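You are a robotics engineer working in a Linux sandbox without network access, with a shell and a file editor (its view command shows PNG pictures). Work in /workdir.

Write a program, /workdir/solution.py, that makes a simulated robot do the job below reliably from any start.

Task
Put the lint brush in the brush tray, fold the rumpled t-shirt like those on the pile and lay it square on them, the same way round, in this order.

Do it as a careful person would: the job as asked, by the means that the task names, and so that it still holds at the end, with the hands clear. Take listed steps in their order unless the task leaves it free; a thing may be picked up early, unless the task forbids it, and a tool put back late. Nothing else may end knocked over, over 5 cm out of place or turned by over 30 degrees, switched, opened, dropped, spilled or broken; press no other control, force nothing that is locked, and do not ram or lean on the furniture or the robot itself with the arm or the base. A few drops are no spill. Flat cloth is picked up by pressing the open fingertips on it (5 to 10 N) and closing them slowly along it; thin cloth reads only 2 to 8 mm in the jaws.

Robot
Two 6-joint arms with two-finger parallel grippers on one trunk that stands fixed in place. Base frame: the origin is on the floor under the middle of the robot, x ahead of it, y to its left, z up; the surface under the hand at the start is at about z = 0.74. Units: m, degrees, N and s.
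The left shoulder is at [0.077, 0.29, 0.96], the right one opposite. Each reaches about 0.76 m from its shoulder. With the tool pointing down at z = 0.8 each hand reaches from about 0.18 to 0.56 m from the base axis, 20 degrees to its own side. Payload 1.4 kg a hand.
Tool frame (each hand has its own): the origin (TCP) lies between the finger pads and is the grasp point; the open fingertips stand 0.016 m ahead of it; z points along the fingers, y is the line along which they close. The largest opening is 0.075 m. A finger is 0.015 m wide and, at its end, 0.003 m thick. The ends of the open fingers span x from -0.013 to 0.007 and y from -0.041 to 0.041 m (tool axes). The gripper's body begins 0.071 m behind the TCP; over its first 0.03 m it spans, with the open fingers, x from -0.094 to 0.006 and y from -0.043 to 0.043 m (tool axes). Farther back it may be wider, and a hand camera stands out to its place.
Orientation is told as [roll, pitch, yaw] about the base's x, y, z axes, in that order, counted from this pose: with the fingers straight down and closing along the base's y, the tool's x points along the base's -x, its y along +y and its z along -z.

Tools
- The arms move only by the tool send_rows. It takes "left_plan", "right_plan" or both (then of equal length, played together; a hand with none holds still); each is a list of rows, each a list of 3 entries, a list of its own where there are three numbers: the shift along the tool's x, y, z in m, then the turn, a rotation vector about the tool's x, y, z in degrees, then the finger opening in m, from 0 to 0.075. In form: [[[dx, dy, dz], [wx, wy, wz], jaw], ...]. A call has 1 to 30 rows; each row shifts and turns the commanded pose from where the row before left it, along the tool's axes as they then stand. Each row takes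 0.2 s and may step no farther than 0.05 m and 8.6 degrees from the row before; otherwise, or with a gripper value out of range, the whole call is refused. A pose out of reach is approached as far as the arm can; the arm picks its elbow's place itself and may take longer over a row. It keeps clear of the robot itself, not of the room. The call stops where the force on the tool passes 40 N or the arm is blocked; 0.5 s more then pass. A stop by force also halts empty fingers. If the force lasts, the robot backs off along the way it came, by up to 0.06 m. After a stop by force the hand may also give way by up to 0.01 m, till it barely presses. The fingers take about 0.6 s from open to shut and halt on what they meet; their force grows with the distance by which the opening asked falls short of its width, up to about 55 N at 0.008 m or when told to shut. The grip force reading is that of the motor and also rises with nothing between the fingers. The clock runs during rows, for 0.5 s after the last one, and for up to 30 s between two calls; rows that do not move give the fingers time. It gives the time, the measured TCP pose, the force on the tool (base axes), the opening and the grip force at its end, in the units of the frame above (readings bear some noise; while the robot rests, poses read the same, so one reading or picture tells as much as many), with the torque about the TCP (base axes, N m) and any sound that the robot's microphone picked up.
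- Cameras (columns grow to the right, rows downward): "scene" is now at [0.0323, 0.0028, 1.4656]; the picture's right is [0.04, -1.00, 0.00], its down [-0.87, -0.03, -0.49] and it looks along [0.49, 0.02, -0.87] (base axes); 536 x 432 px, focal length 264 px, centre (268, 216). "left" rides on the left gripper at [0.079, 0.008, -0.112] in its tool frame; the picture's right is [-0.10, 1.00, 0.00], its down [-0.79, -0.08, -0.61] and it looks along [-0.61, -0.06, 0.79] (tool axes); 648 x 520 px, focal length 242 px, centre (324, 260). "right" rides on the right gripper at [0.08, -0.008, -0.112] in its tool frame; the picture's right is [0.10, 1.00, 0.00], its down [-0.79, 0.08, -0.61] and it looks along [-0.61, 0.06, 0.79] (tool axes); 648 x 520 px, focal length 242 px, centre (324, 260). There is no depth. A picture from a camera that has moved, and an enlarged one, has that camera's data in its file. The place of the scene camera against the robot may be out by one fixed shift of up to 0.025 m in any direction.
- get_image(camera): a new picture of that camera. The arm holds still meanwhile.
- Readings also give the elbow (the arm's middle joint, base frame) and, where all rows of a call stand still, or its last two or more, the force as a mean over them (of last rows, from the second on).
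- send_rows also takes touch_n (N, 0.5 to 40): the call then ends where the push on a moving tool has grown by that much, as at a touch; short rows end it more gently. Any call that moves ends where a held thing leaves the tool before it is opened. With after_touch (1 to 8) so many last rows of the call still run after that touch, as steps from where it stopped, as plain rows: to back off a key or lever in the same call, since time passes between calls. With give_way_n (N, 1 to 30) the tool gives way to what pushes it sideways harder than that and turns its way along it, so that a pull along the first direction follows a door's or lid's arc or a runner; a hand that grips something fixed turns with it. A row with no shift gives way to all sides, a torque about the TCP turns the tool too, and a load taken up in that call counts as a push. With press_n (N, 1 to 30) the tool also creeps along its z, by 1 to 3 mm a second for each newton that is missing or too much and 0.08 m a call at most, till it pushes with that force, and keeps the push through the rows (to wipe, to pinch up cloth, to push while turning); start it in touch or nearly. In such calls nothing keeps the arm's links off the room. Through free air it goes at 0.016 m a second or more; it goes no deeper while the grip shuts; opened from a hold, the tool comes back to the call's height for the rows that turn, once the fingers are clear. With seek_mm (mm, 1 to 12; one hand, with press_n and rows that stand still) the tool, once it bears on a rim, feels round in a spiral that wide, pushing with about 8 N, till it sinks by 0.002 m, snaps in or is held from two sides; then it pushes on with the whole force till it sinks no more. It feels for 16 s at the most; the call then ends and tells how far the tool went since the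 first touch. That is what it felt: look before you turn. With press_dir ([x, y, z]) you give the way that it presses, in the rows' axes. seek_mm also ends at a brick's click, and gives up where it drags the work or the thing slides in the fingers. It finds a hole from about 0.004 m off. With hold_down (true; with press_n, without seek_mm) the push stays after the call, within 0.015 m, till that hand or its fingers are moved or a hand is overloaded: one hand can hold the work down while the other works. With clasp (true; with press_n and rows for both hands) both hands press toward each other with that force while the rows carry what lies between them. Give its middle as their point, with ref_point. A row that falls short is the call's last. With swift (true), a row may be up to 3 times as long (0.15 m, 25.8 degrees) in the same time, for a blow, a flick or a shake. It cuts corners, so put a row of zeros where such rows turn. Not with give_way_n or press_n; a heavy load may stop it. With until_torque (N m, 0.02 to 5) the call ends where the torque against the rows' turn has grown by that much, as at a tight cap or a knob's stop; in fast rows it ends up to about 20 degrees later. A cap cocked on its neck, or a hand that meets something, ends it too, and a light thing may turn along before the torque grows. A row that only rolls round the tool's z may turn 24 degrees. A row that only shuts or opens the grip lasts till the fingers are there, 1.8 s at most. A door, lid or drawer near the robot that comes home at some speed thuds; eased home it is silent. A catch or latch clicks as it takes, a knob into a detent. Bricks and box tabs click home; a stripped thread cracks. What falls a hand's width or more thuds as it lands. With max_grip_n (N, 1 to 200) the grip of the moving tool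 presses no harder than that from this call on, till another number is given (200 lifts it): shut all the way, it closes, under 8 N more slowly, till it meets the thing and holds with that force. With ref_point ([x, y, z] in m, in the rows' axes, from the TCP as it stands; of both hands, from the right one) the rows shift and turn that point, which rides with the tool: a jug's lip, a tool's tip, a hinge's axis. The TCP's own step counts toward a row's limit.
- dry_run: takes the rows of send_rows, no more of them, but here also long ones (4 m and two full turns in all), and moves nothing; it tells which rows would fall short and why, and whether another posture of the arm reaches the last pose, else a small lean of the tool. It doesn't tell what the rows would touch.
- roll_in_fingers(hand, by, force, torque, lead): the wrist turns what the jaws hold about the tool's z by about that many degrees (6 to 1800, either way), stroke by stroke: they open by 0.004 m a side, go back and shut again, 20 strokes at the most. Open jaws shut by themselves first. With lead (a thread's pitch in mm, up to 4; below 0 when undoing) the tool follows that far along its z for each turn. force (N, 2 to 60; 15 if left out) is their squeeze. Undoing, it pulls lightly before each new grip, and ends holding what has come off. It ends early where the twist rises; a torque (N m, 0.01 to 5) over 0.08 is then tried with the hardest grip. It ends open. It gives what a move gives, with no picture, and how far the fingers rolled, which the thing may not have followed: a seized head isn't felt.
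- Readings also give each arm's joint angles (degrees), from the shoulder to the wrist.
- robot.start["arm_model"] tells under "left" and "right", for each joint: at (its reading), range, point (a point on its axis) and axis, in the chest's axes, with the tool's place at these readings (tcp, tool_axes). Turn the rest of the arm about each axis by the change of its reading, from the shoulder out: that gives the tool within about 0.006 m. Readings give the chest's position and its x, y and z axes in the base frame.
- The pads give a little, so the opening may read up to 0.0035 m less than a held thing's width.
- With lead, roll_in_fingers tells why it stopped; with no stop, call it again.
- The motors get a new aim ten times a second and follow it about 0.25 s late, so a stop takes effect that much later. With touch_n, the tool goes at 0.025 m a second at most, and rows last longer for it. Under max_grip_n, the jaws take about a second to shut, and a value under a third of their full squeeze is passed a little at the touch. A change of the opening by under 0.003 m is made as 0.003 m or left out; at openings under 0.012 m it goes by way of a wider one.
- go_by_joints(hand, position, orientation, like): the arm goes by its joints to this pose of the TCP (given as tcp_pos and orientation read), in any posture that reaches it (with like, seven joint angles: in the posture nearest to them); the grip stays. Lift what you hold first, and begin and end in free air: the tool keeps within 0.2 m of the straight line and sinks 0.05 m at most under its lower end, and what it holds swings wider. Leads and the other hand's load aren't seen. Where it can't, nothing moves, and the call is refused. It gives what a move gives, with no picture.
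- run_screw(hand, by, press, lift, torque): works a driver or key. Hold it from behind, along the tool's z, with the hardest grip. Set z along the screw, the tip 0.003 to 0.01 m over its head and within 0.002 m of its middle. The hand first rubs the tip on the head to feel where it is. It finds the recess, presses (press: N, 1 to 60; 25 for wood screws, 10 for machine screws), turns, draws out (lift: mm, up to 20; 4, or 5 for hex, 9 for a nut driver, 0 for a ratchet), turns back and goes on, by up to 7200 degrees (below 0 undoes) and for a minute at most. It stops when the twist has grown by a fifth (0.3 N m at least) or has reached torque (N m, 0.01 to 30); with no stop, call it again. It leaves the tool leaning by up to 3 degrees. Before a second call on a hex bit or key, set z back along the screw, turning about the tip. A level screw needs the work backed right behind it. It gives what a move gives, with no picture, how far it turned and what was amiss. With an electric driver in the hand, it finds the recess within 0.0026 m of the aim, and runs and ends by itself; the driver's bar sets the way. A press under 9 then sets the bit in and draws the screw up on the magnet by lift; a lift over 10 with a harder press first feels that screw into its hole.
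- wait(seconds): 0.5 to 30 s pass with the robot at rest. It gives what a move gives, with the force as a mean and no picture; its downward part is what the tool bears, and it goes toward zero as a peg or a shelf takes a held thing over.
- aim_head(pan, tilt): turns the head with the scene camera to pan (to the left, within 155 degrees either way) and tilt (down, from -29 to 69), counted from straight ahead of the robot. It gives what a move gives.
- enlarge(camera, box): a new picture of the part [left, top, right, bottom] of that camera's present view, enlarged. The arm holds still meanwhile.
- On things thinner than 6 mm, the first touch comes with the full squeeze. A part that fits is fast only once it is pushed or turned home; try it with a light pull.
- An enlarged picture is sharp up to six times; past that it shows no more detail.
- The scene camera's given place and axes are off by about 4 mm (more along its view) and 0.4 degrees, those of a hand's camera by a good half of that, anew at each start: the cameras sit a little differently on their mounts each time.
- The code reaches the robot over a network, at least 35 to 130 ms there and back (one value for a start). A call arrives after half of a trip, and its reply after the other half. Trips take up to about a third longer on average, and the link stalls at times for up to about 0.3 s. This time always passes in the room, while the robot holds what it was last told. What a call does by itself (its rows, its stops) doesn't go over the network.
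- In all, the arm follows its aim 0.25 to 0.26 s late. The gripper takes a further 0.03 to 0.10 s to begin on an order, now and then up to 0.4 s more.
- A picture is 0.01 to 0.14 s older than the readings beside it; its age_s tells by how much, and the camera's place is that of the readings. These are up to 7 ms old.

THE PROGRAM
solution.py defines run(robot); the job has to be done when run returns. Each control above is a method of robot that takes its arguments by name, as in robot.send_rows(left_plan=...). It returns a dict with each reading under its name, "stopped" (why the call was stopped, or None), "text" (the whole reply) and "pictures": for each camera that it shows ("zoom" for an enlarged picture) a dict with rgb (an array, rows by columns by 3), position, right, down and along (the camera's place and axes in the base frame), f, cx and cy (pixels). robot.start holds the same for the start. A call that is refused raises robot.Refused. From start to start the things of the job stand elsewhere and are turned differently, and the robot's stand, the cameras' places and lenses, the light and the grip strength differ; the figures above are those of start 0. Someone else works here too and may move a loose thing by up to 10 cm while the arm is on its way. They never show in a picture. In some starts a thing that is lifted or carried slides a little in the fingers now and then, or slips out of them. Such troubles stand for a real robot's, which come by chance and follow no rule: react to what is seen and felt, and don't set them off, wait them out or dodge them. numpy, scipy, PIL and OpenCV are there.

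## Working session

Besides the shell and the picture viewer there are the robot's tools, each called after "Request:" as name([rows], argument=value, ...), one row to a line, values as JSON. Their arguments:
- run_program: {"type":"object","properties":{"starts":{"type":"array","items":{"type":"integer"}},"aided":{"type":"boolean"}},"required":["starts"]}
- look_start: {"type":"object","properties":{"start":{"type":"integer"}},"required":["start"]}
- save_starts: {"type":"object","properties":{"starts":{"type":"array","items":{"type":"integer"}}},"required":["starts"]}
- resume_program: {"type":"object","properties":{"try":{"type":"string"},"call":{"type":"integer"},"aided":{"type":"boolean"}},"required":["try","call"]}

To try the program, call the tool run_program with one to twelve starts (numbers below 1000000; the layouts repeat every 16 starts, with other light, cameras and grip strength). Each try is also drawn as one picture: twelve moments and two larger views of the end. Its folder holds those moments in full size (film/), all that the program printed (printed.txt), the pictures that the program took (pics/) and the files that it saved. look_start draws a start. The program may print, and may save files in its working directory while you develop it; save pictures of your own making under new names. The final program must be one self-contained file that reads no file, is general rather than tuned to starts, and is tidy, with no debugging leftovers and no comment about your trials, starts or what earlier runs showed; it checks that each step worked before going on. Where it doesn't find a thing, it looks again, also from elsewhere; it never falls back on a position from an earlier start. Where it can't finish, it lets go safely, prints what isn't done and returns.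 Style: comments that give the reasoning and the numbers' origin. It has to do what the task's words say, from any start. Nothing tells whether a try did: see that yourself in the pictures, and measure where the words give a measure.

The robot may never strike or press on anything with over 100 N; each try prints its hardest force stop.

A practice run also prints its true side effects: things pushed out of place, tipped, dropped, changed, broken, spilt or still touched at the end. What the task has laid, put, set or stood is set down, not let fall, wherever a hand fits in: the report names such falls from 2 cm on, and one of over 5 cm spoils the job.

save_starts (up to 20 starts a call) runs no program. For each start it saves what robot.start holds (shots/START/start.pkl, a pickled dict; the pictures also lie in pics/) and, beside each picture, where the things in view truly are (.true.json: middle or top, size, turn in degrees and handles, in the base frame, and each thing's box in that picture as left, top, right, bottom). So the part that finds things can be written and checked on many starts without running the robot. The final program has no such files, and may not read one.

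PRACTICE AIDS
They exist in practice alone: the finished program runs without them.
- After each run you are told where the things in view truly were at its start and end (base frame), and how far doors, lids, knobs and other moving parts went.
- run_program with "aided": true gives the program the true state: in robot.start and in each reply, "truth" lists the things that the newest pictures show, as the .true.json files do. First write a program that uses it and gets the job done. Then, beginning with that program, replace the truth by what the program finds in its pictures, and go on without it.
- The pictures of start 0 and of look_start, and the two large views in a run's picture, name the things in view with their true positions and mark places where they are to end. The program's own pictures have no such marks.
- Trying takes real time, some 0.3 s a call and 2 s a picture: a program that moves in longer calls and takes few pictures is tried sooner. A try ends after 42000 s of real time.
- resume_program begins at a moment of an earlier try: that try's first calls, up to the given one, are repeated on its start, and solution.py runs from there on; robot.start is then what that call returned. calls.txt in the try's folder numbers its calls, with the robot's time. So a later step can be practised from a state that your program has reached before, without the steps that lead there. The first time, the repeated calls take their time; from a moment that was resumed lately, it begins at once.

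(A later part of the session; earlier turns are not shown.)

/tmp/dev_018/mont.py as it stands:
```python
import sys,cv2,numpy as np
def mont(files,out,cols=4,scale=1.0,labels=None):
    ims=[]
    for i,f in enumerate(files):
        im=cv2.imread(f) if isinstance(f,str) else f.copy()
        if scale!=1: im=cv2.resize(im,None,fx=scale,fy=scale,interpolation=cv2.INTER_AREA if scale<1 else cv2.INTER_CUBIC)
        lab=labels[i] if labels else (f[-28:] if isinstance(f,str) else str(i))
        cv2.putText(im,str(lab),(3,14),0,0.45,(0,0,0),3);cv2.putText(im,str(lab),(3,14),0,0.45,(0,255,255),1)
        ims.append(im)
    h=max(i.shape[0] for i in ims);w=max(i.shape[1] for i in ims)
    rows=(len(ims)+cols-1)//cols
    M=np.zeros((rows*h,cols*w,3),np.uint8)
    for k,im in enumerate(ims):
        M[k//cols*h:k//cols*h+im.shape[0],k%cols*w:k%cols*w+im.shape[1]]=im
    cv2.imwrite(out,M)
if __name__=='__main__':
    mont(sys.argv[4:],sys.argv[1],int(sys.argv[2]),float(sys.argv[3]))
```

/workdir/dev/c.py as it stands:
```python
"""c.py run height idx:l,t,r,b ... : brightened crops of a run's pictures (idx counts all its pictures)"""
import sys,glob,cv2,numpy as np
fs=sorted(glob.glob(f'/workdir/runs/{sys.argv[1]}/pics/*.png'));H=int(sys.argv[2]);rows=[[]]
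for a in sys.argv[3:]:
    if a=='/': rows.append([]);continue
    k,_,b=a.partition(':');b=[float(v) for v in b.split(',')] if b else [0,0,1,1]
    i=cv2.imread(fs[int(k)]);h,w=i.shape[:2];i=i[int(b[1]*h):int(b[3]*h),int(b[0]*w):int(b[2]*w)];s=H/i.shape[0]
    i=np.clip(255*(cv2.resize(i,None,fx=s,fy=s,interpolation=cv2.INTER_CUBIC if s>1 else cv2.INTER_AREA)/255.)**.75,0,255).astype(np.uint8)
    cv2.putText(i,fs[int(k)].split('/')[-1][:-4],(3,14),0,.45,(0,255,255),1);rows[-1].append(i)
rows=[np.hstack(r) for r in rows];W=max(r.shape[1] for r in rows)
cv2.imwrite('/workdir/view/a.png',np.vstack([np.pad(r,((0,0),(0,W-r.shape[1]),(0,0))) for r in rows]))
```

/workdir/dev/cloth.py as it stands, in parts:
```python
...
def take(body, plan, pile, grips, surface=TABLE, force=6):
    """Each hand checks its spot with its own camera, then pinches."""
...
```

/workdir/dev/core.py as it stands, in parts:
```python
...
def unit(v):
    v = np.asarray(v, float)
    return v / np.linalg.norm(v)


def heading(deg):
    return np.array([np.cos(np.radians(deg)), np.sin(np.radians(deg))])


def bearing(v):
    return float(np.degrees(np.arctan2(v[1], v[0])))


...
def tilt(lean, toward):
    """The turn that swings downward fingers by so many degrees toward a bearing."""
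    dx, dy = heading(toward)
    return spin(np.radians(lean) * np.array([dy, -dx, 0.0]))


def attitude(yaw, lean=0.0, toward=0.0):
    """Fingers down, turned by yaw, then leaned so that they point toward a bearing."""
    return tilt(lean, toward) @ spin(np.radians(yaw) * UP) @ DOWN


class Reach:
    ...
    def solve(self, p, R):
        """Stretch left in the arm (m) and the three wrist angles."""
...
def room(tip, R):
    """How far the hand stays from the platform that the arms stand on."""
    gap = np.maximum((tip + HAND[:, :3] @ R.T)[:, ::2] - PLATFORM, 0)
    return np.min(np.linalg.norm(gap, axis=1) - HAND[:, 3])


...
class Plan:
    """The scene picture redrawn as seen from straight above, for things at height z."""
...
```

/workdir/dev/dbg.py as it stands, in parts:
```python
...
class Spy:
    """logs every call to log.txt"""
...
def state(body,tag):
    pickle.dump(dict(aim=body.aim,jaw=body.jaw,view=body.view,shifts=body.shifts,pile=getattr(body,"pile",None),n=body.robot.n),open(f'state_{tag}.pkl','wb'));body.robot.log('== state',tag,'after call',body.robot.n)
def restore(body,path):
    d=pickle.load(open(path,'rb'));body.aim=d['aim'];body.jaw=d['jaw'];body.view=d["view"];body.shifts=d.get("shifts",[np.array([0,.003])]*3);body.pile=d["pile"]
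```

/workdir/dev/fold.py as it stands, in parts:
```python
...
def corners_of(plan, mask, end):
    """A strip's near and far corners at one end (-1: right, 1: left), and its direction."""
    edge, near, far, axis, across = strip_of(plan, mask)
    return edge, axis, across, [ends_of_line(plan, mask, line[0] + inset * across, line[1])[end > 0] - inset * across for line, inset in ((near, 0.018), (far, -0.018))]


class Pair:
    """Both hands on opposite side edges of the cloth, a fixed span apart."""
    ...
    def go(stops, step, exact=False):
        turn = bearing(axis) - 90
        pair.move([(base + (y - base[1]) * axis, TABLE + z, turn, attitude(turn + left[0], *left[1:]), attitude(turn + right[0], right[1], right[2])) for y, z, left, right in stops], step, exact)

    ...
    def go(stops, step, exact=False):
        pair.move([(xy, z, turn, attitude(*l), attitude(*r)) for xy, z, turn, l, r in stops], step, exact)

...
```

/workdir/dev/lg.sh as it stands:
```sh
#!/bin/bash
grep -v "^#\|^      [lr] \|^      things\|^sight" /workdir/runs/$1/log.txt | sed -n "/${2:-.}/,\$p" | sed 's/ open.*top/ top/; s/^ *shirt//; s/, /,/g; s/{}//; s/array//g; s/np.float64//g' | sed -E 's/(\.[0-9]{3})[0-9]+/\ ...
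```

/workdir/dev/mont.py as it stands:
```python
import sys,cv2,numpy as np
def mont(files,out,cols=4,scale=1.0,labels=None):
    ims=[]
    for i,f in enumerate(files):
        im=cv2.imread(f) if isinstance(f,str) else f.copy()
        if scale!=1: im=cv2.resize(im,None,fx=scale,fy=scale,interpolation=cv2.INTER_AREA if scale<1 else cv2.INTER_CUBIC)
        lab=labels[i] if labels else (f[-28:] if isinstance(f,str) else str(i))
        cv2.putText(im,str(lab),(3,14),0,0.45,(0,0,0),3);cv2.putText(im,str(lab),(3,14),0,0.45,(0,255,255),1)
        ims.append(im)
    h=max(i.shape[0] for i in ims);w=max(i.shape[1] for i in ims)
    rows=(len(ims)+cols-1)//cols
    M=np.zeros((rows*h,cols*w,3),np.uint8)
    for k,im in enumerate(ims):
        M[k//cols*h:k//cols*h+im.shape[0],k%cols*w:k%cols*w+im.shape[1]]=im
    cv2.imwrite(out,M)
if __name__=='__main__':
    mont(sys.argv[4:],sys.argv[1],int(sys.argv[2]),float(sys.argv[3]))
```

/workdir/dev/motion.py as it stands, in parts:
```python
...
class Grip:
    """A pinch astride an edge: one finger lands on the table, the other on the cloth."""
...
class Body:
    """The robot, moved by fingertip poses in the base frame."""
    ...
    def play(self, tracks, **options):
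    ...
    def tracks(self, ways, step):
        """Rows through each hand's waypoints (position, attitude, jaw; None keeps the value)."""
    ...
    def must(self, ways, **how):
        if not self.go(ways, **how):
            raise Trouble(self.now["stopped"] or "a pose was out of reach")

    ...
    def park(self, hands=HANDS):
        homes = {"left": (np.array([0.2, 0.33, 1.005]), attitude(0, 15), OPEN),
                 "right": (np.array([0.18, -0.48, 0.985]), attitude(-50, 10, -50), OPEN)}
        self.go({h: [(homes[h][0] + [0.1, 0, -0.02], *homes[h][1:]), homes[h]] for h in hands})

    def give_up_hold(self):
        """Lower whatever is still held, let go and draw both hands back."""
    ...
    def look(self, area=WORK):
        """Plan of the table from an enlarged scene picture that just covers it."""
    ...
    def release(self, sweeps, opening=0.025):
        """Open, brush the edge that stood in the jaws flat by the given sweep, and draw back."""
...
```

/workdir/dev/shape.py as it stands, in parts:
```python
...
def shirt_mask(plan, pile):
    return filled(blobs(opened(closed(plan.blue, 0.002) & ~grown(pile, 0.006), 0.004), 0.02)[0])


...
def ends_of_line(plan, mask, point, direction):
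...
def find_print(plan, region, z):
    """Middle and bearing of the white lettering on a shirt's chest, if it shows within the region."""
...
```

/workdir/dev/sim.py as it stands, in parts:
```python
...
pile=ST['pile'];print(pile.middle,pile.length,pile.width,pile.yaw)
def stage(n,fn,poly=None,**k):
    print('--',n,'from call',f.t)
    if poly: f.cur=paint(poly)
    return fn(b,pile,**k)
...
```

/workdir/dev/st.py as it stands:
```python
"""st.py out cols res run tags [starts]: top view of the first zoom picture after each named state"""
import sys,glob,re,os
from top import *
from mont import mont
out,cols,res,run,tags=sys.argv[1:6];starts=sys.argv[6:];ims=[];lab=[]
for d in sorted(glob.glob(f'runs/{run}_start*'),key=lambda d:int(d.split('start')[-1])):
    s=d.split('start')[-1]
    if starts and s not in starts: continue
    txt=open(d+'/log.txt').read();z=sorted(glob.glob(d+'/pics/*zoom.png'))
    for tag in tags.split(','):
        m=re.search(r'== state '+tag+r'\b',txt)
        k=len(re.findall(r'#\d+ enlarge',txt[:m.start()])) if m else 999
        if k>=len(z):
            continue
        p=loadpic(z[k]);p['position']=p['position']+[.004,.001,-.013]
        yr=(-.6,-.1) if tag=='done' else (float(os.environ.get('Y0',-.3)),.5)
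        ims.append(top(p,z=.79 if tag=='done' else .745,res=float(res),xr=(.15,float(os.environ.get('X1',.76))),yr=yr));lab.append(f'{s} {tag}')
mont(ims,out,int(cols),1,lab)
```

```bash
cd /workdir; cat > dev/planR.py <<'E'
from fold import *

# far corner x, y, turn, height, left (yaw, lean, toward), right (yaw, lean, toward)
PATH = [(0.572, -0.274, 0, 0.85, (-60, 50, -85), (55, 15, 0)),
        (0.572, -0.38, -11, 0.85, (-68, 54, -75), (48, 15, 0)),
        (0.517, -0.468, -29, 0.85, (-85, 54, -78), (32, 5, 0)),
        (0.436, -0.525, -47, 0.845, (-100, 50, -85), (14, 0, 0)),
        (0.331, -0.55, -67, 0.84, (-118, 44, -98), (-7, 0, 0)),
        (0.235, -0.53, -88, 0.83, (-135, 34, -120), (-28, 0, 0))]


def drag(body, pile, path=PATH, back=0.026, deep=0.018):
    plan = body.look()
    plan = Plan(plan.pic, TABLE + 0.012, plan.area)
    mask = shirt_mask(plan, pile.mask)
    edge, axis, across, (near, far) = corners_of(plan, mask, -1)
    across = unit(far - near)
    turned = bearing(across)
    sides = ends_of_line(plan, mask, near + back * heading(turned + 90), across)
    body.robot.log('packet', round(turned, 1), near, far, sides, find_print(plan, mask, TABLE + 0.025))
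    grips = {"left": Grip(sides[0], heading(turned + 30), turned - 60, deep, 0.054, dip=4, sweep=deep - 0.011, least=0.002),
             "right": Grip(sides[1], heading(turned + 150), turned + 60, deep, 0.054, dip=3, sweep=deep - 0.011, least=0.002)}
    take(body, plan, pile, {"left": grips["left"]})
    body.must({"left": (None, tilt(48, -100) @ attitude(-60), None)})
    take(body, plan, pile, {"right": grips["right"]})
    pair = Pair(body, (body.touch["right"] - body.touch["left"])[:2] @ across + 0.016)
    body.robot.log('span', pair.span)
    return pair


def tow(body, pile, pair, path=PATH, end=(0.212, -0.396)):
    def stop(x, y, turn, z, left, right):
        return np.array([x, y]) - 0.125 * heading(turn), z, turn, attitude(*left), attitude(*right)

    for row in path:
        pair.move([stop(*row)], 0.025)
        body.look((0.16, 0.8, -0.62, 0.2))
    pair.move([(np.array(end), 0.815, -90, attitude(-138, 30, -130), attitude(-30))], 0.015, True)
    body.play(body.tracks({h: [(body.aim[h][0] - 0.015 * UP, None, None)] for h in HANDS}, 0.013))
    body.release({"left": 0.016 * heading(100), "right": 0.016 * heading(-120)})
    body.go({"left": (np.array([0.3, -0.08, 0.95]), attitude(-80), None), "right": (np.array([0.25, -0.54, 0.96]), attitude(-30), None)})
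    body.park()
E
cat > /tmp/simR.py <<'E'
import sys;sys.path.insert(0,'/workdir/dev')
from sim import *
from planR import *
PACK=[(.228,.11),(.29,.13),(.44,.13),(.51,.11),(.51,-.218),(.228,-.218)]
if len(sys.argv)>1:
    mv=Pair.move
    def move(s,stops,step,*a):
        for st in stops:
            mv(s,[st],step if not isinstance(step,list) else .03)
            print(np.round(st[0],3),round(st[1],3),*[(h[0],np.round(q[1]).tolist(),round(float(q[0]),3),round(float(room(*b.aim[h])),3),b.aim[h][1][:,2].round(2).tolist()) for h in HANDS for q in [b.reach[h].solve(b.aim[h][0]-TIP*b.aim[h][1][:,2],b.aim[h][1])]])
    Pair.move=move
pr=stage("drag",drag,PACK);stage("tow",lambda b,p:tow(b,p,pr));print(f.now['clock'])
E
python3 /tmp/simR.py v
```

```text
[ 0.35925879 -0.40008081] 0.35367617797851564 0.28262661743164064 0.4373640716075897
-- drag from call 1
-- tow from call 18
[ 0.447 -0.274] 0.85 ('l', [14.0, 71.0, -8.0], 0.051, 0.091, [0.07, -0.76, -0.64]) ('r', [56.0, 88.0, -48.0], 0.037, 0.327, [0.26, 0.0, -0.97])
CLOSE call 19 0.013 Lneck-Rupper 4 [[0.32, -0.32, 0.86], [0.57, -0.38, 0.86]]
[ 0.449 -0.356] 0.85 ('l', [13.0, 82.0, -1.0], 0.025, 0.093, [0.21, -0.78, -0.59]) ('r', [57.0, 91.0, -53.0], 0.035, 0.319, [0.26, 0.0, -0.97])
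CLOSE call 20 -0.005 Lrail-Rupper 3 [[0.3, -0.33, 0.86], [0.53, -0.45, 0.86]]
[ 0.408 -0.407] 0.85 ('l', [14.0, 83.0, 12.0], 0.024, 0.081, [0.17, -0.79, -0.59]) ('r', [66.0, 91.0, -49.0], 0.03, 0.269, [0.14, -0.02, -0.99])
CLOSE call 21 -0.002 Lrail-Rupper 4 [[0.26, -0.33, 0.85], [0.44, -0.53, 0.86]]
[ 0.351 -0.434] 0.845 ('l', [18.0, 79.0, 24.0], 0.025, 0.052, [0.07, -0.76, -0.64]) ('r', [70.0, 90.0, -41.0], 0.042, 0.204, [-0.0, -0.0, -1.0])
CLOSE call 22 0.002 Lrail-Rupper 0 [[0.26, -0.32, 0.85], [0.42, -0.53, 0.86]]
[ 0.282 -0.435] 0.84 ('l', [27.0, 72.0, 39.0], 0.029, 0.028, [-0.1, -0.69, -0.72]) ('r', [57.0, 90.0, -32.0], 0.105, 0.116, [-0.0, 0.0, -1.0])
CLOSE call 23 0.011 Lrail2-Rupper 0 [[0.23, -0.3, 0.85], [0.31, -0.55, 0.85]]
[ 0.231 -0.405] 0.83 ('l', [47.0, 64.0, 60.0], 0.019, 0.028, [-0.27, -0.53, -0.81]) ('r', [47.0, 90.0, -22.0], 0.18, 0.046, [-0.0, 0.0, -1.0])
[ 0.212 -0.396] 0.815 ('l', [49.0, 64.0, 63.0], 0.019, 0.012, [-0.3, -0.47, -0.83]) ('r', [43.0, 90.0, -22.0], 0.205, 0.02, [-0.0, 0.0, -1.0])
CLOSE call 25 0.005 left platform 1 [[0.22, -0.26, 0.81], [0.21, -0.52, 0.81]]
CLOSE call 26 0.006 left platform 0 [[0.22, -0.26, 0.81], [0.21, -0.52, 0.81]]
50.0
```

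```bash
cd /workdir; cat > solution.py <<'E'
import sys;sys.path.insert(0,'/workdir/dev')
from planR import *
import dbg,traceback
def run(robot):
    robot=dbg.Spy(robot);b=Body(robot);dbg.restore(b,'/workdir/runs/052_start4/state_packet.pkl');pile=b.pile
    try:
        pr=drag(b,pile);dbg.state(b,'held')
        tow(b,pile,pr);dbg.state(b,'done')
    except Exception as e: print(repr(e),traceback.format_exc().split('\n')[-6:-3]);b.give_up_hold()
    b.look();b.look((.16,.62,-.6,-.2))
E
```

```text
(no output)
```

Request:
resume_program(try="052_start4", call=170, aided=true)

```text
start 4: the program ran to its end; ended at 366 s after 63 calls; force stops 0; side effects: none; picture: runs/055_start4/film.png
truly, at the start (base frame, m): lint brush middle [0.328, 0.245, 0.752], turned -20.0 degrees; cleanroom t-shirt middle [0.451, -0.041, 0.754], its own corners (two of the hem, then the upper outer ends) [[0.212, 0.164, 0.742], [0.201, -0.19, 0.764], [0.577, -0.237, 0.743], [0.594, 0.231, 0.747]], the middle of its top edge [0.597, -0.049, 0.77], 44% lying open; folded cleanroom t-shirt middle [0.367, -0.396, 0.769], turned -89.0 degrees; folded cleanroom t-shirt middle [0.385, -0.403, 0.749], turned -91.0 degrees
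truly, at the end (base frame, m): lint brush middle [0.739, -0.35, 0.756], turned -102.0 degrees; brush tray top [0.735, -0.345, 0.744], turned -103.0 degrees; cleanroom t-shirt middle [0.328, -0.337, 0.785], its own corners (two of the hem, then the upper outer ends) [[0.44, -0.281, 0.787], [0.471, -0.336, 0.788], [0.354, -0.357, 0.786], [0.407, -0.263, 0.789]], the middle of its top edge [0.494, -0.346, 0.785], 29% lying open; folded cleanroom t-shirt middle [0.369, -0.398, 0.769], turned -91.0 degrees; folded cleanroom t-shirt middle [0.385, -0.403, 0.749], turned -91.0 degrees
```

```bash
cd /workdir; dev/lg.sh 055_start4; ls runs/055_start4/pics | grep png | tr '\n' ' '; python3 dev/c.py 055_start4 300 3 4 5 / 6 7 8 / 9:.3,.2,1,.8 10
```

```text
 [[0.352,0.058,0.745],[0.402,0.065,0.749],[0.392,-0.043,0.745],[0.324,0.034,0.749]] neck [0.358,0.134,0.742] top 0.793 
packet 0.4 [ 0.228 -0.206] [ 0.537 -0.204] (([ 0.233 ,-0.180]),([ 0.528,-0.178])) (([ 0.361 ,-0.025]),-179.818,0.139)
pinched left deep 0.035 of 0.018 width 0.007
pinched right deep 0.023 of 0.018 width 0.0
pinched right deep 0.028 of 0.025 width 0.001
pinched right deep 0.036 of 0.032 width 0.002
span 0.238
== state held after call 42
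 [[0.386,-0.079,0.746],[0.439,-0.068,0.749],[0.432,-0.178,0.745],[0.359,-0.105,0.748]] neck [0.411,-0.002,0.742] top 0.876 
 [[0.416,-0.132,0.746],[0.479,-0.126,0.749],[0.461,-0.234,0.761],[0.388,-0.156,0.749]] neck [0.482,-0.083,0.742] top 0.876 
 [[0.444,-0.175,0.746],[0.505,-0.182,0.749],[0.461,-0.276,0.787],[0.411,-0.191,0.749]] neck [0.524,-0.157,0.742] top 0.875 
 [[0.457,-0.216,0.747],[0.514,-0.233,0.762],[0.44,-0.314,0.786],[0.42,-0.22,0.755]] neck [0.534,-0.228,0.747] top 0.861 
 [[0.456,-0.25,0.777],[0.504,-0.289,0.789],[0.402,-0.347,0.786],[0.419,-0.247,0.776]] neck [0.53,-0.287,0.783] top 0.862 
 [[0.444,-0.275,0.787],[0.478,-0.328,0.788],[0.365,-0.356,0.787],[0.409,-0.259,0.787]] neck [0.503,-0.334,0.783] top 0.852 
== state done after call 61
 [[0.44,-0.281,0.787],[0.471,-0.336,0.788],[0.354,-0.357,0.786],[0.407,-0.263,0.789]] neck [0.494,-0.346,0.785] top 0.823 
204_zoom.png 206_left.png 217_right.png 229_right.png 240_right.png 250_zoom.png 252_zoom.png 255_zoom.png 257_zoom.png 259_zoom.png 261_zoom.png 269_zoom.png 270_zoom.png 
```

View /workdir/view/a.png

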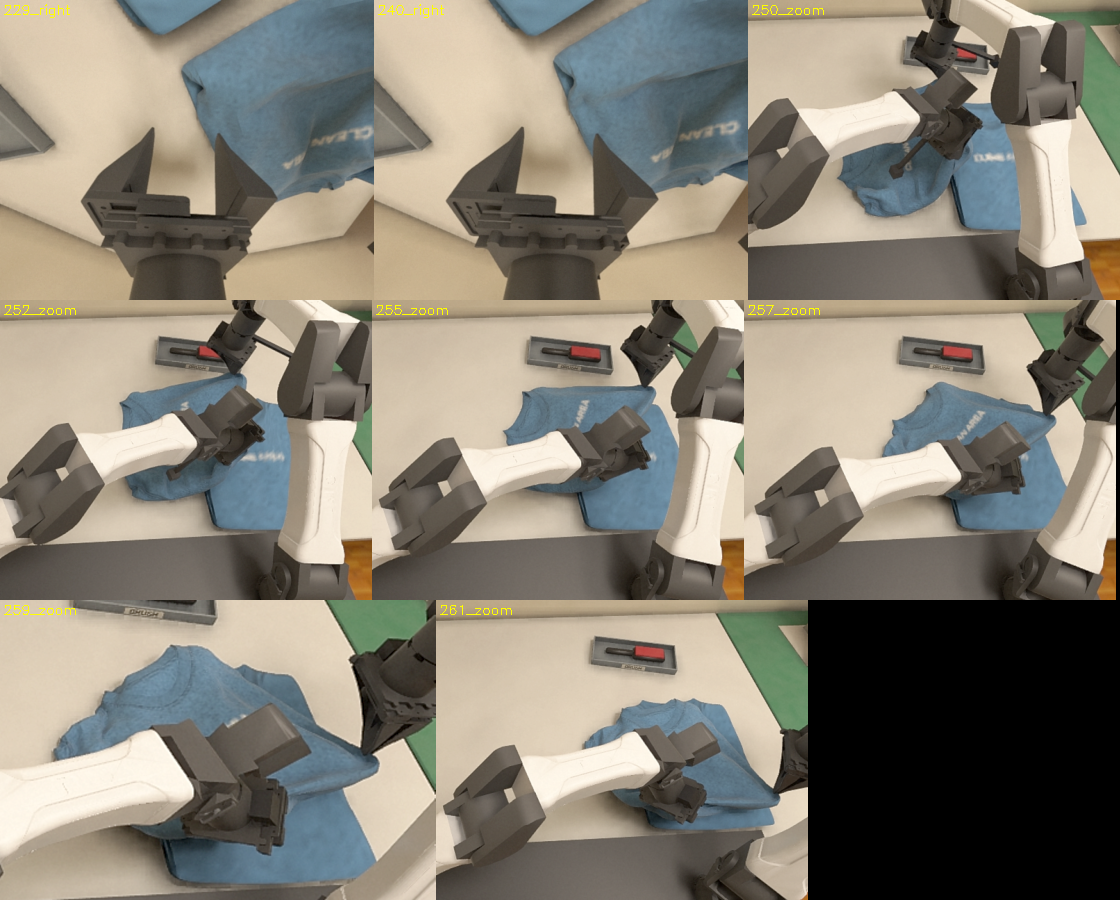

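```bash
cd /workdir; python3 dev/c.py 055_start4 400 11:.35,.3,1,.8 12; cp view/a.png view/b.png; cd dev; python3 fin.py 1 .0012 055_start4; cd ..; python3 - <<'E'
import cv2,numpy as np
a=cv2.imread('view/a.png');b=cv2.imread('view/b.png');a=cv2.resize(a,None,fx=400/a.shape[0],fy=400/a.shape[0])
cv2.imwrite('view/a.png',np.hstack([b[:,:650],a[:400]]))
E
```

```text
(no output)
```

View /workdir/view/a.png

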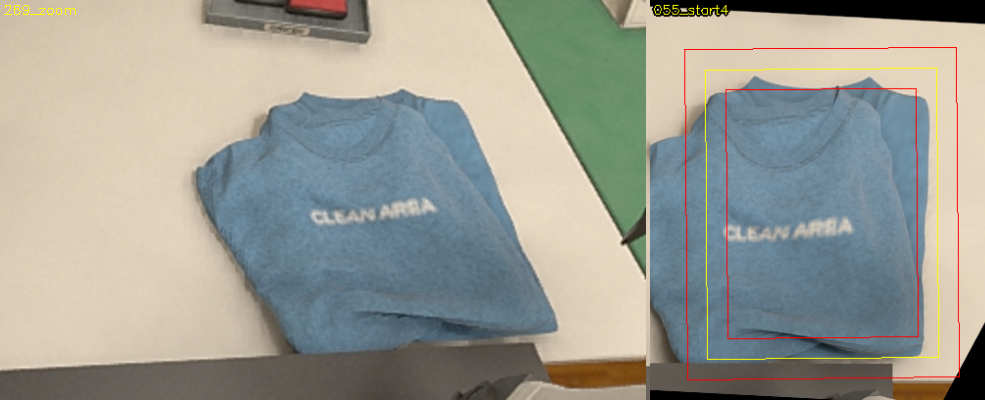

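```bash
cd /workdir; grep -A2 "send_rows" runs/055_start4/log.txt | grep -v "^--" | tail -42 | cut -c1-150 | grep -v "^#" | awk 'NR<=24' | cut -c6-90; python3 dev/seq.py 054 '^S ' 300 -1 ; python3 - <<'E'
import cv2,numpy as np
a=cv2.imread('/workdir/view/a.png');w=a.shape[1]//2;a=np.vstack([a[:,:w],a[:,w:2*w]]);cv2.imwrite('/workdir/view/a.png',cv2.resize(a,None,fx=1.2,fy=1.2))
E
```

```text
 r [0.4742, -0.1684, 0.7912] [3.9, -0.4, 60.2] F [2.8, 1.7, -2.9] w 0.0021 g 30.4
ed right deep 0.0369 of 0.032 width 0.0021
 l [0.3283, -0.2556, 0.8591] [-26.0, -42.3, -48.9] F [-7.0, 13.4, 0.1] w 0.0072 g 36.
 r [0.5538, -0.2679, 0.8628] [-9.8, -7.8, 55.9] F [4.6, 1.3, -1.3] w 0.0021 g 30.7
 l [0.331, -0.3141, 0.8578] [-11.4, -53.9, -60.3] F [1.8, -2.0, 0.8] w 0.0072 g 36.1
 r [0.5591, -0.375, 0.8748] [-10.7, -9.8, 49.1] F [4.0, 0.0, -0.2] w 0.0021 g 29.9
 l [0.3033, -0.329, 0.847] [8.0, -53.9, -87.0] F [0.2, 1.5, -0.2] w 0.0072 g 36.2
 r [0.5094, -0.4598, 0.878] [-2.6, -4.5, 32.7] F [-10.1, 3.6, -1.7] w 0.0021 g 30.1
 l [0.2728, -0.3262, 0.8337] [16.0, -47.8, -104.6] F [5.4, -13.0, -2.4] w 0.0072 g 36
 r [0.4321, -0.5141, 0.8632] [1.8, 0.4, 14.8] F [9.6, -3.9, -1.1] w 0.0021 g 30.4
 l [0.2421, -0.3079, 0.8458] [15.8, -39.6, -120.9] F [-4.3, 12.8, -1.1] w 0.0069 g 36
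 r [0.3301, -0.5386, 0.8616] [1.3, 0.4, -6.3] F [6.1, -3.6, -0.9] w 0.0021 g 30.4
 l [0.2301, -0.2751, 0.8345] [13.9, -34.4, -138.5] F [6.6, -15.3, 0.0] w 0.0069 g 35.
 r [0.2372, -0.5209, 0.8539] [1.0, 0.3, -27.1] F [4.8, -5.4, -2.0] w 0.0021 g 30.7
 l [0.2203, -0.2669, 0.8239] [12.6, -32.9, -141.5] F [5.2, -13.1, -0.1] w 0.0069 g 34
 r [0.2142, -0.512, 0.8392] [0.9, 0.1, -29.6] F [3.4, -2.0, -1.0] w 0.0021 g 30.3
 l [0.2178, -0.2669, 0.824] [12.4, -32.8, -141.6] F [0.7, 1.9, -2.9] w 0.0069 g 35.9
 r [0.2132, -0.5145, 0.8363] [0.6, -0.4, -29.9] F [0.5, 2.6, 0.8] w 0.0021 g 30.6
 l [0.2158, -0.2701, 0.8321] [12.9, -33.0, -142.1] F [-2.6, 7.3, -1.3] w 0.0069 g 35.
 r [0.2126, -0.5159, 0.8334] [0.4, -0.9, -30.0] F [-2.0, 1.7, 1.5] w 0.0021 g 30.3
 l [0.2161, -0.2716, 0.8288] [13.4, -33.1, -142.4] F [3.1, -6.6, 2.2] w 0.0069 g 35.7
 r [0.2129, -0.5168, 0.8197] [0.5, -0.8, -30.0] F [1.6, 0.7, 2.2] w 0.0021 g 30.5
 l [0.2221, -0.2318, 0.9011] [15.1, -33.4, -143.6] F [2.0, -5.5, 1.4] w 0.0249 g 0.0
 r [0.2024, -0.5267, 0.9024] [1.0, 0.6, -30.2] F [-0.1, 2.4, -2.0] w 0.0252 g 0.1
```

View /workdir/view/a.png

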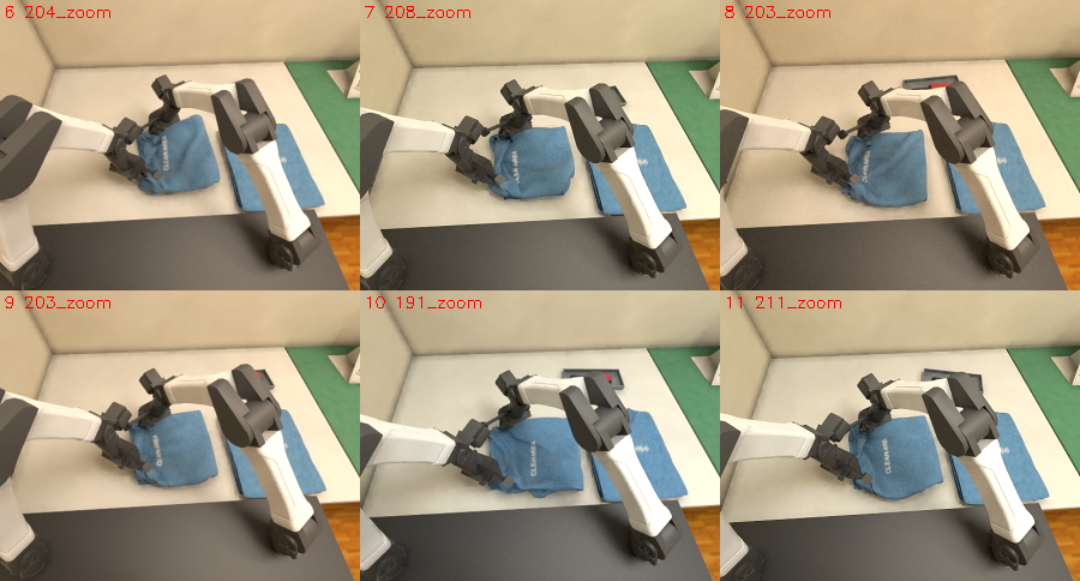

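```bash
cd /workdir; cat dev/top.py dev/mont.py; X1=.6 python3 dev/st.py view/a.png 4 .0021 054 strip,packet; for s in 6 7 8 9 10 11; do dev/lg.sh 054_start$s "state strip" | grep "^strip\|^pinched\|^top\|state packet" | sed '/state packet/,$d' | cut -c1-120; done
```

```text
import sys,json,cv2,numpy as np
def loadpic(f):
    p=json.load(open(f.replace('.png','.json')));p={k:np.array(v) if isinstance(v,list) else v for k,v in p.items()};p['rgb']=cv2.imread(f)[...,::-1];return p
def proj(p,X):
    d=np.asarray(X)-p['position'];z=d@p['along']
    return np.stack([p['cx']+p['f']*(d@p['right'])/z,p['cy']+p['f']*(d@p['down'])/z],-1)
def ray(p,u,v,z=.74):
    d=p['along']+p['right']*(u-p['cx'])/p['f']+p['down']*(v-p['cy'])/p['f']
    return p['position']+d*(z-p['position'][2])/d[2]
def top(p,z=.745,res=.0015,xr=(.1,1.02),yr=(-.7,.6),grid=True,marks=()):
    xs=np.arange(xr[1],xr[0],-res);ys=np.arange(yr[1],yr[0],-res)
    X=np.stack(np.broadcast_arrays(xs[:,None],ys[None],z),-1);uv=proj(p,X).astype(np.float32)
    im=cv2.remap(np.ascontiguousarray(p['rgb'][...,::-1]),uv[...,0]-.5,uv[...,1]-.5,cv2.INTER_CUBIC)
    if grid:
        for x in np.arange(np.ceil(xr[0]*10),xr[1]*10)/10:
            v=int((xr[1]-x)/res);cv2.putText(im,f'{x:.1f}',(0,v+4),0,.35,(0,0,255),1)
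            for y in np.arange(np.ceil(yr[0]*10),yr[1]*10)/10: cv2.circle(im,(int((yr[1]-y)/res),v),1,(0,0,255),-1)
        for y in np.arange(np.ceil(yr[0]*10),yr[1]*10)/10: cv2.putText(im,f'{y:.1f}',(int((yr[1]-y)/res)-10,im.shape[0]-4),0,.35,(0,0,255),1)
    for m in marks: cv2.drawMarker(im,(int((yr[1]-m[1])/res),int((xr[1]-m[0])/res)),(0,255,0),0,8)
    return im
if __name__=='__main__':
    from mont import mont
    mont([top(loadpic(f),res=float(sys.argv[3])) for f in sys.argv[4:]],sys.argv[1],int(sys.argv[2]),1,[f[-30:] for f in sys.argv[4:]])
import sys,cv2,numpy as np
def mont(files,out,cols=4,scale=1.0,labels=None):
    ims=[]
    for i,f in enumerate(files):
        im=cv2.imread(f) if isinstance(f,str) else f.copy()
        if scale!=1: im=cv2.resize(im,None,fx=scale,fy=scale,interpolation=cv2.INTER_AREA if scale<1 else cv2.INTER_CUBIC)
        lab=labels[i] if labels else (f[-28:] if isinstance(f,str) else str(i))
        cv2.putText(im,str(lab),(3,14),0,0.45,(0,0,0),3);cv2.putText(im,str(lab),(3,14),0,0.45,(0,255,255),1)
        ims.append(im)
    h=max(i.shape[0] for i in ims);w=max(i.shape[1] for i in ims)
    rows=(len(ims)+cols-1)//cols
    M=np.zeros((rows*h,cols*w,3),np.uint8)
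    for k,im in enumerate(ims):
        M[k//cols*h:k//cols*h+im.shape[0],k%cols*w:k%cols*w+im.shape[1]]=im
    cv2.imwrite(out,M)
if __name__=='__main__':
    mont(sys.argv[4:],sys.argv[1],int(sys.argv[2]),float(sys.argv[3]))
strip 4.9 [ 0.269 -0.226] [ 0.527 -0.158] (([ 0.265,-0.183]),([ 0.508 ,-0.162])) length 0.605 tips 0.063
pinched left deep 0.027 of 0.02 width 0.004
pinched right deep 0.023 of 0.02 width 0.003
top 0.42 hem 0.062 [0.399  0.039] 0.234
strip -0.4 [ 0.245 -0.247] [ 0.488 -0.240] (([ 0.249 ,-0.209]),([ 0.490,-0.211])) length 0.627 tips 0.044
pinched left deep 0.024 of 0.02 width 0.004
pinched right deep 0.023 of 0.02 width 0.002
pinched right deep 0.028 of 0.027 width 0.003
top 0.42 hem 0.065 [0.383  0.090] 0.271
top 0.438 hem 0.065 [0.389  0.058] 0.271
strip 0.7 [ 0.242 -0.246] [ 0.495 -0.215] (([ 0.243,-0.207]),([ 0.478,-0.205])) length 0.631 tips 0.042
pinched left deep 0.026 of 0.02 width 0.005
pinched right deep 0.025 of 0.02 width 0.002
top 0.42 hem 0.067 [0.381 0.056 ] 0.249
strip 2.3 [ 0.272 -0.242] [ 0.519   -0.197] (([ 0.273,-0.205]),([ 0.502,-0.195])) length 0.629 tips 0.059
pinched left deep 0.027 of 0.02 width 0.004
pinched right deep 0.023 of 0.02 width 0.003
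top 0.42 hem 0.082 [0.401  0.079] 0.259
strip 0.5 [ 0.247 -0.226] [ 0.505 -0.206 ] (([ 0.255,-0.197]),([ 0.498,-0.195])) length 0.629 tips 0.052
pinched left deep 0.022 of 0.02 width 0.002
pinched right deep 0.023 of 0.02 width 0.004
top 0.42 hem 0.075 [0.379 0.067] 0.257
strip 1.5 [ 0.252 -0.238] [ 0.493 -0.226] (([ 0.255,-0.215]),([ 0.484,-0.209])) length 0.651 tips 0.034
pinched left deep 0.021 of 0.02 width 0.003
pinched right deep 0.022 of 0.02 width 0.005
top 0.42 hem 0.079 [0.382 0.053] 0.257
```

View /workdir/view/a.png

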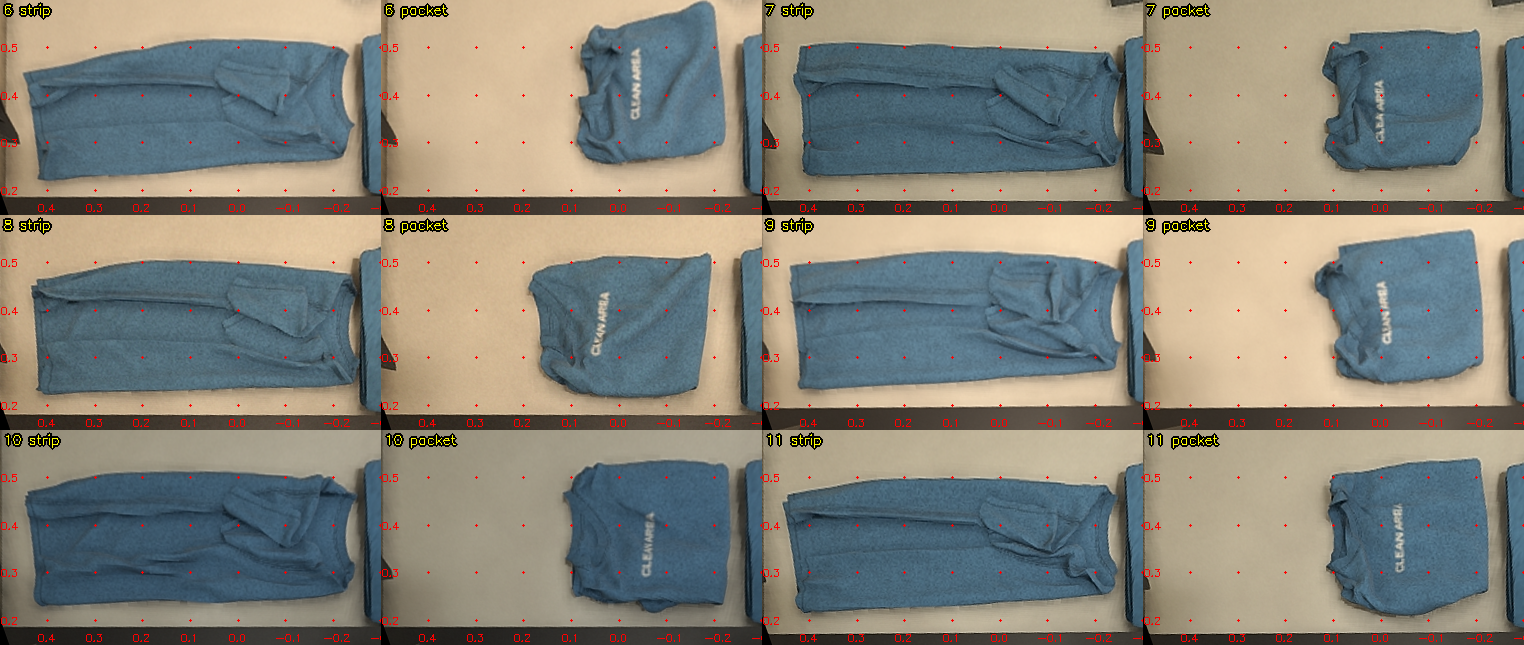

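```bash
cd /workdir; cat > /tmp/tr3.py <<'E'
import sys;sys.path.insert(0,'/workdir/dev')
from core import *
def tail(way,d,n=(.358,.134),L=.333):
    n=np.array(n);out=[]
    for a,b in zip(way,way[1:]):
        for p in np.linspace(a,b,30):
            zn=np.interp(-n[1],[.2,.29],[.745,.785]);l=np.sqrt(L*L-(p[2]-zn)**2)
            while np.linalg.norm(p[:2]-n)>l: n=n+.0005*heading(bearing(p[:2]-n)+(d if len(out) else 0))
        out.append(n.round(3).tolist())
    return out
W=np.array([(.492,-.16,.75),(.557,-.268,.85),(.563,-.375,.86),(.511,-.46,.86),(.432,-.514,.85),(.33,-.539,.845),(.237,-.521,.84),(.213,-.515,.82)])
print('true (.411,-.002),(.482,-.083),(.524,-.157),(.534,-.228),(.53,-.287),(.503,-.334),(.494,-.346)')
for d in (14,18,22): print(d,tail(W,d))
for w in ([(.555,-.28),(.565,-.4),(.53,-.5),(.45,-.57),(.335,-.59),(.245,-.555)],[(.555,-.28),(.57,-.4),(.55,-.5),(.47,-.57),(.34,-.58),(.245,-.545)],[(.555,-.28),(.565,-.4),(.53,-.51),(.45,-.585),(.335,-.61),(.25,-.575)],[(.555,-.28),(.57,-.4),(.555,-.51),(.48,-.585),(.35,-.6),(.25,-.56)]):
    W2=W.copy();W2[1:7,:2]=w;print(tail(W2,18)[2:],tail(W2,18,L=.32)[-1],tail(W2,18,n=(.39,.134))[-1])
E
python3 /tmp/tr3.py
```

```text
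true (.411,-.002),(.482,-.083),(.524,-.157),(.534,-.228),(.53,-.287),(.503,-.334),(.494,-.346)
14 [[0.416, 0.014], [0.478, -0.075], [0.507, -0.148], [0.513, -0.208], [0.503, -0.264], [0.482, -0.303], [0.475, -0.313]]
18 [[0.416, 0.014], [0.484, -0.073], [0.518, -0.148], [0.526, -0.211], [0.517, -0.272], [0.494, -0.317], [0.486, -0.328]]
22 [[0.416, 0.014], [0.491, -0.071], [0.529, -0.148], [0.541, -0.216], [0.531, -0.282], [0.506, -0.334], [0.498, -0.346]]
[[0.534, -0.188], [0.545, -0.261], [0.532, -0.329], [0.513, -0.365], [0.509, -0.368]] [0.505, -0.388] [0.513, -0.375]
[[0.539, -0.188], [0.553, -0.258], [0.541, -0.321], [0.517, -0.362], [0.51, -0.369]] [0.505, -0.39] [0.513, -0.377]
[[0.538, -0.198], [0.548, -0.275], [0.534, -0.35], [0.516, -0.383], [0.516, -0.383]] [0.511, -0.403] [0.519, -0.389]
[[0.544, -0.198], [0.558, -0.271], [0.547, -0.339], [0.524, -0.379], [0.517, -0.385]] [0.511, -0.406] [0.52, -0.392]
```

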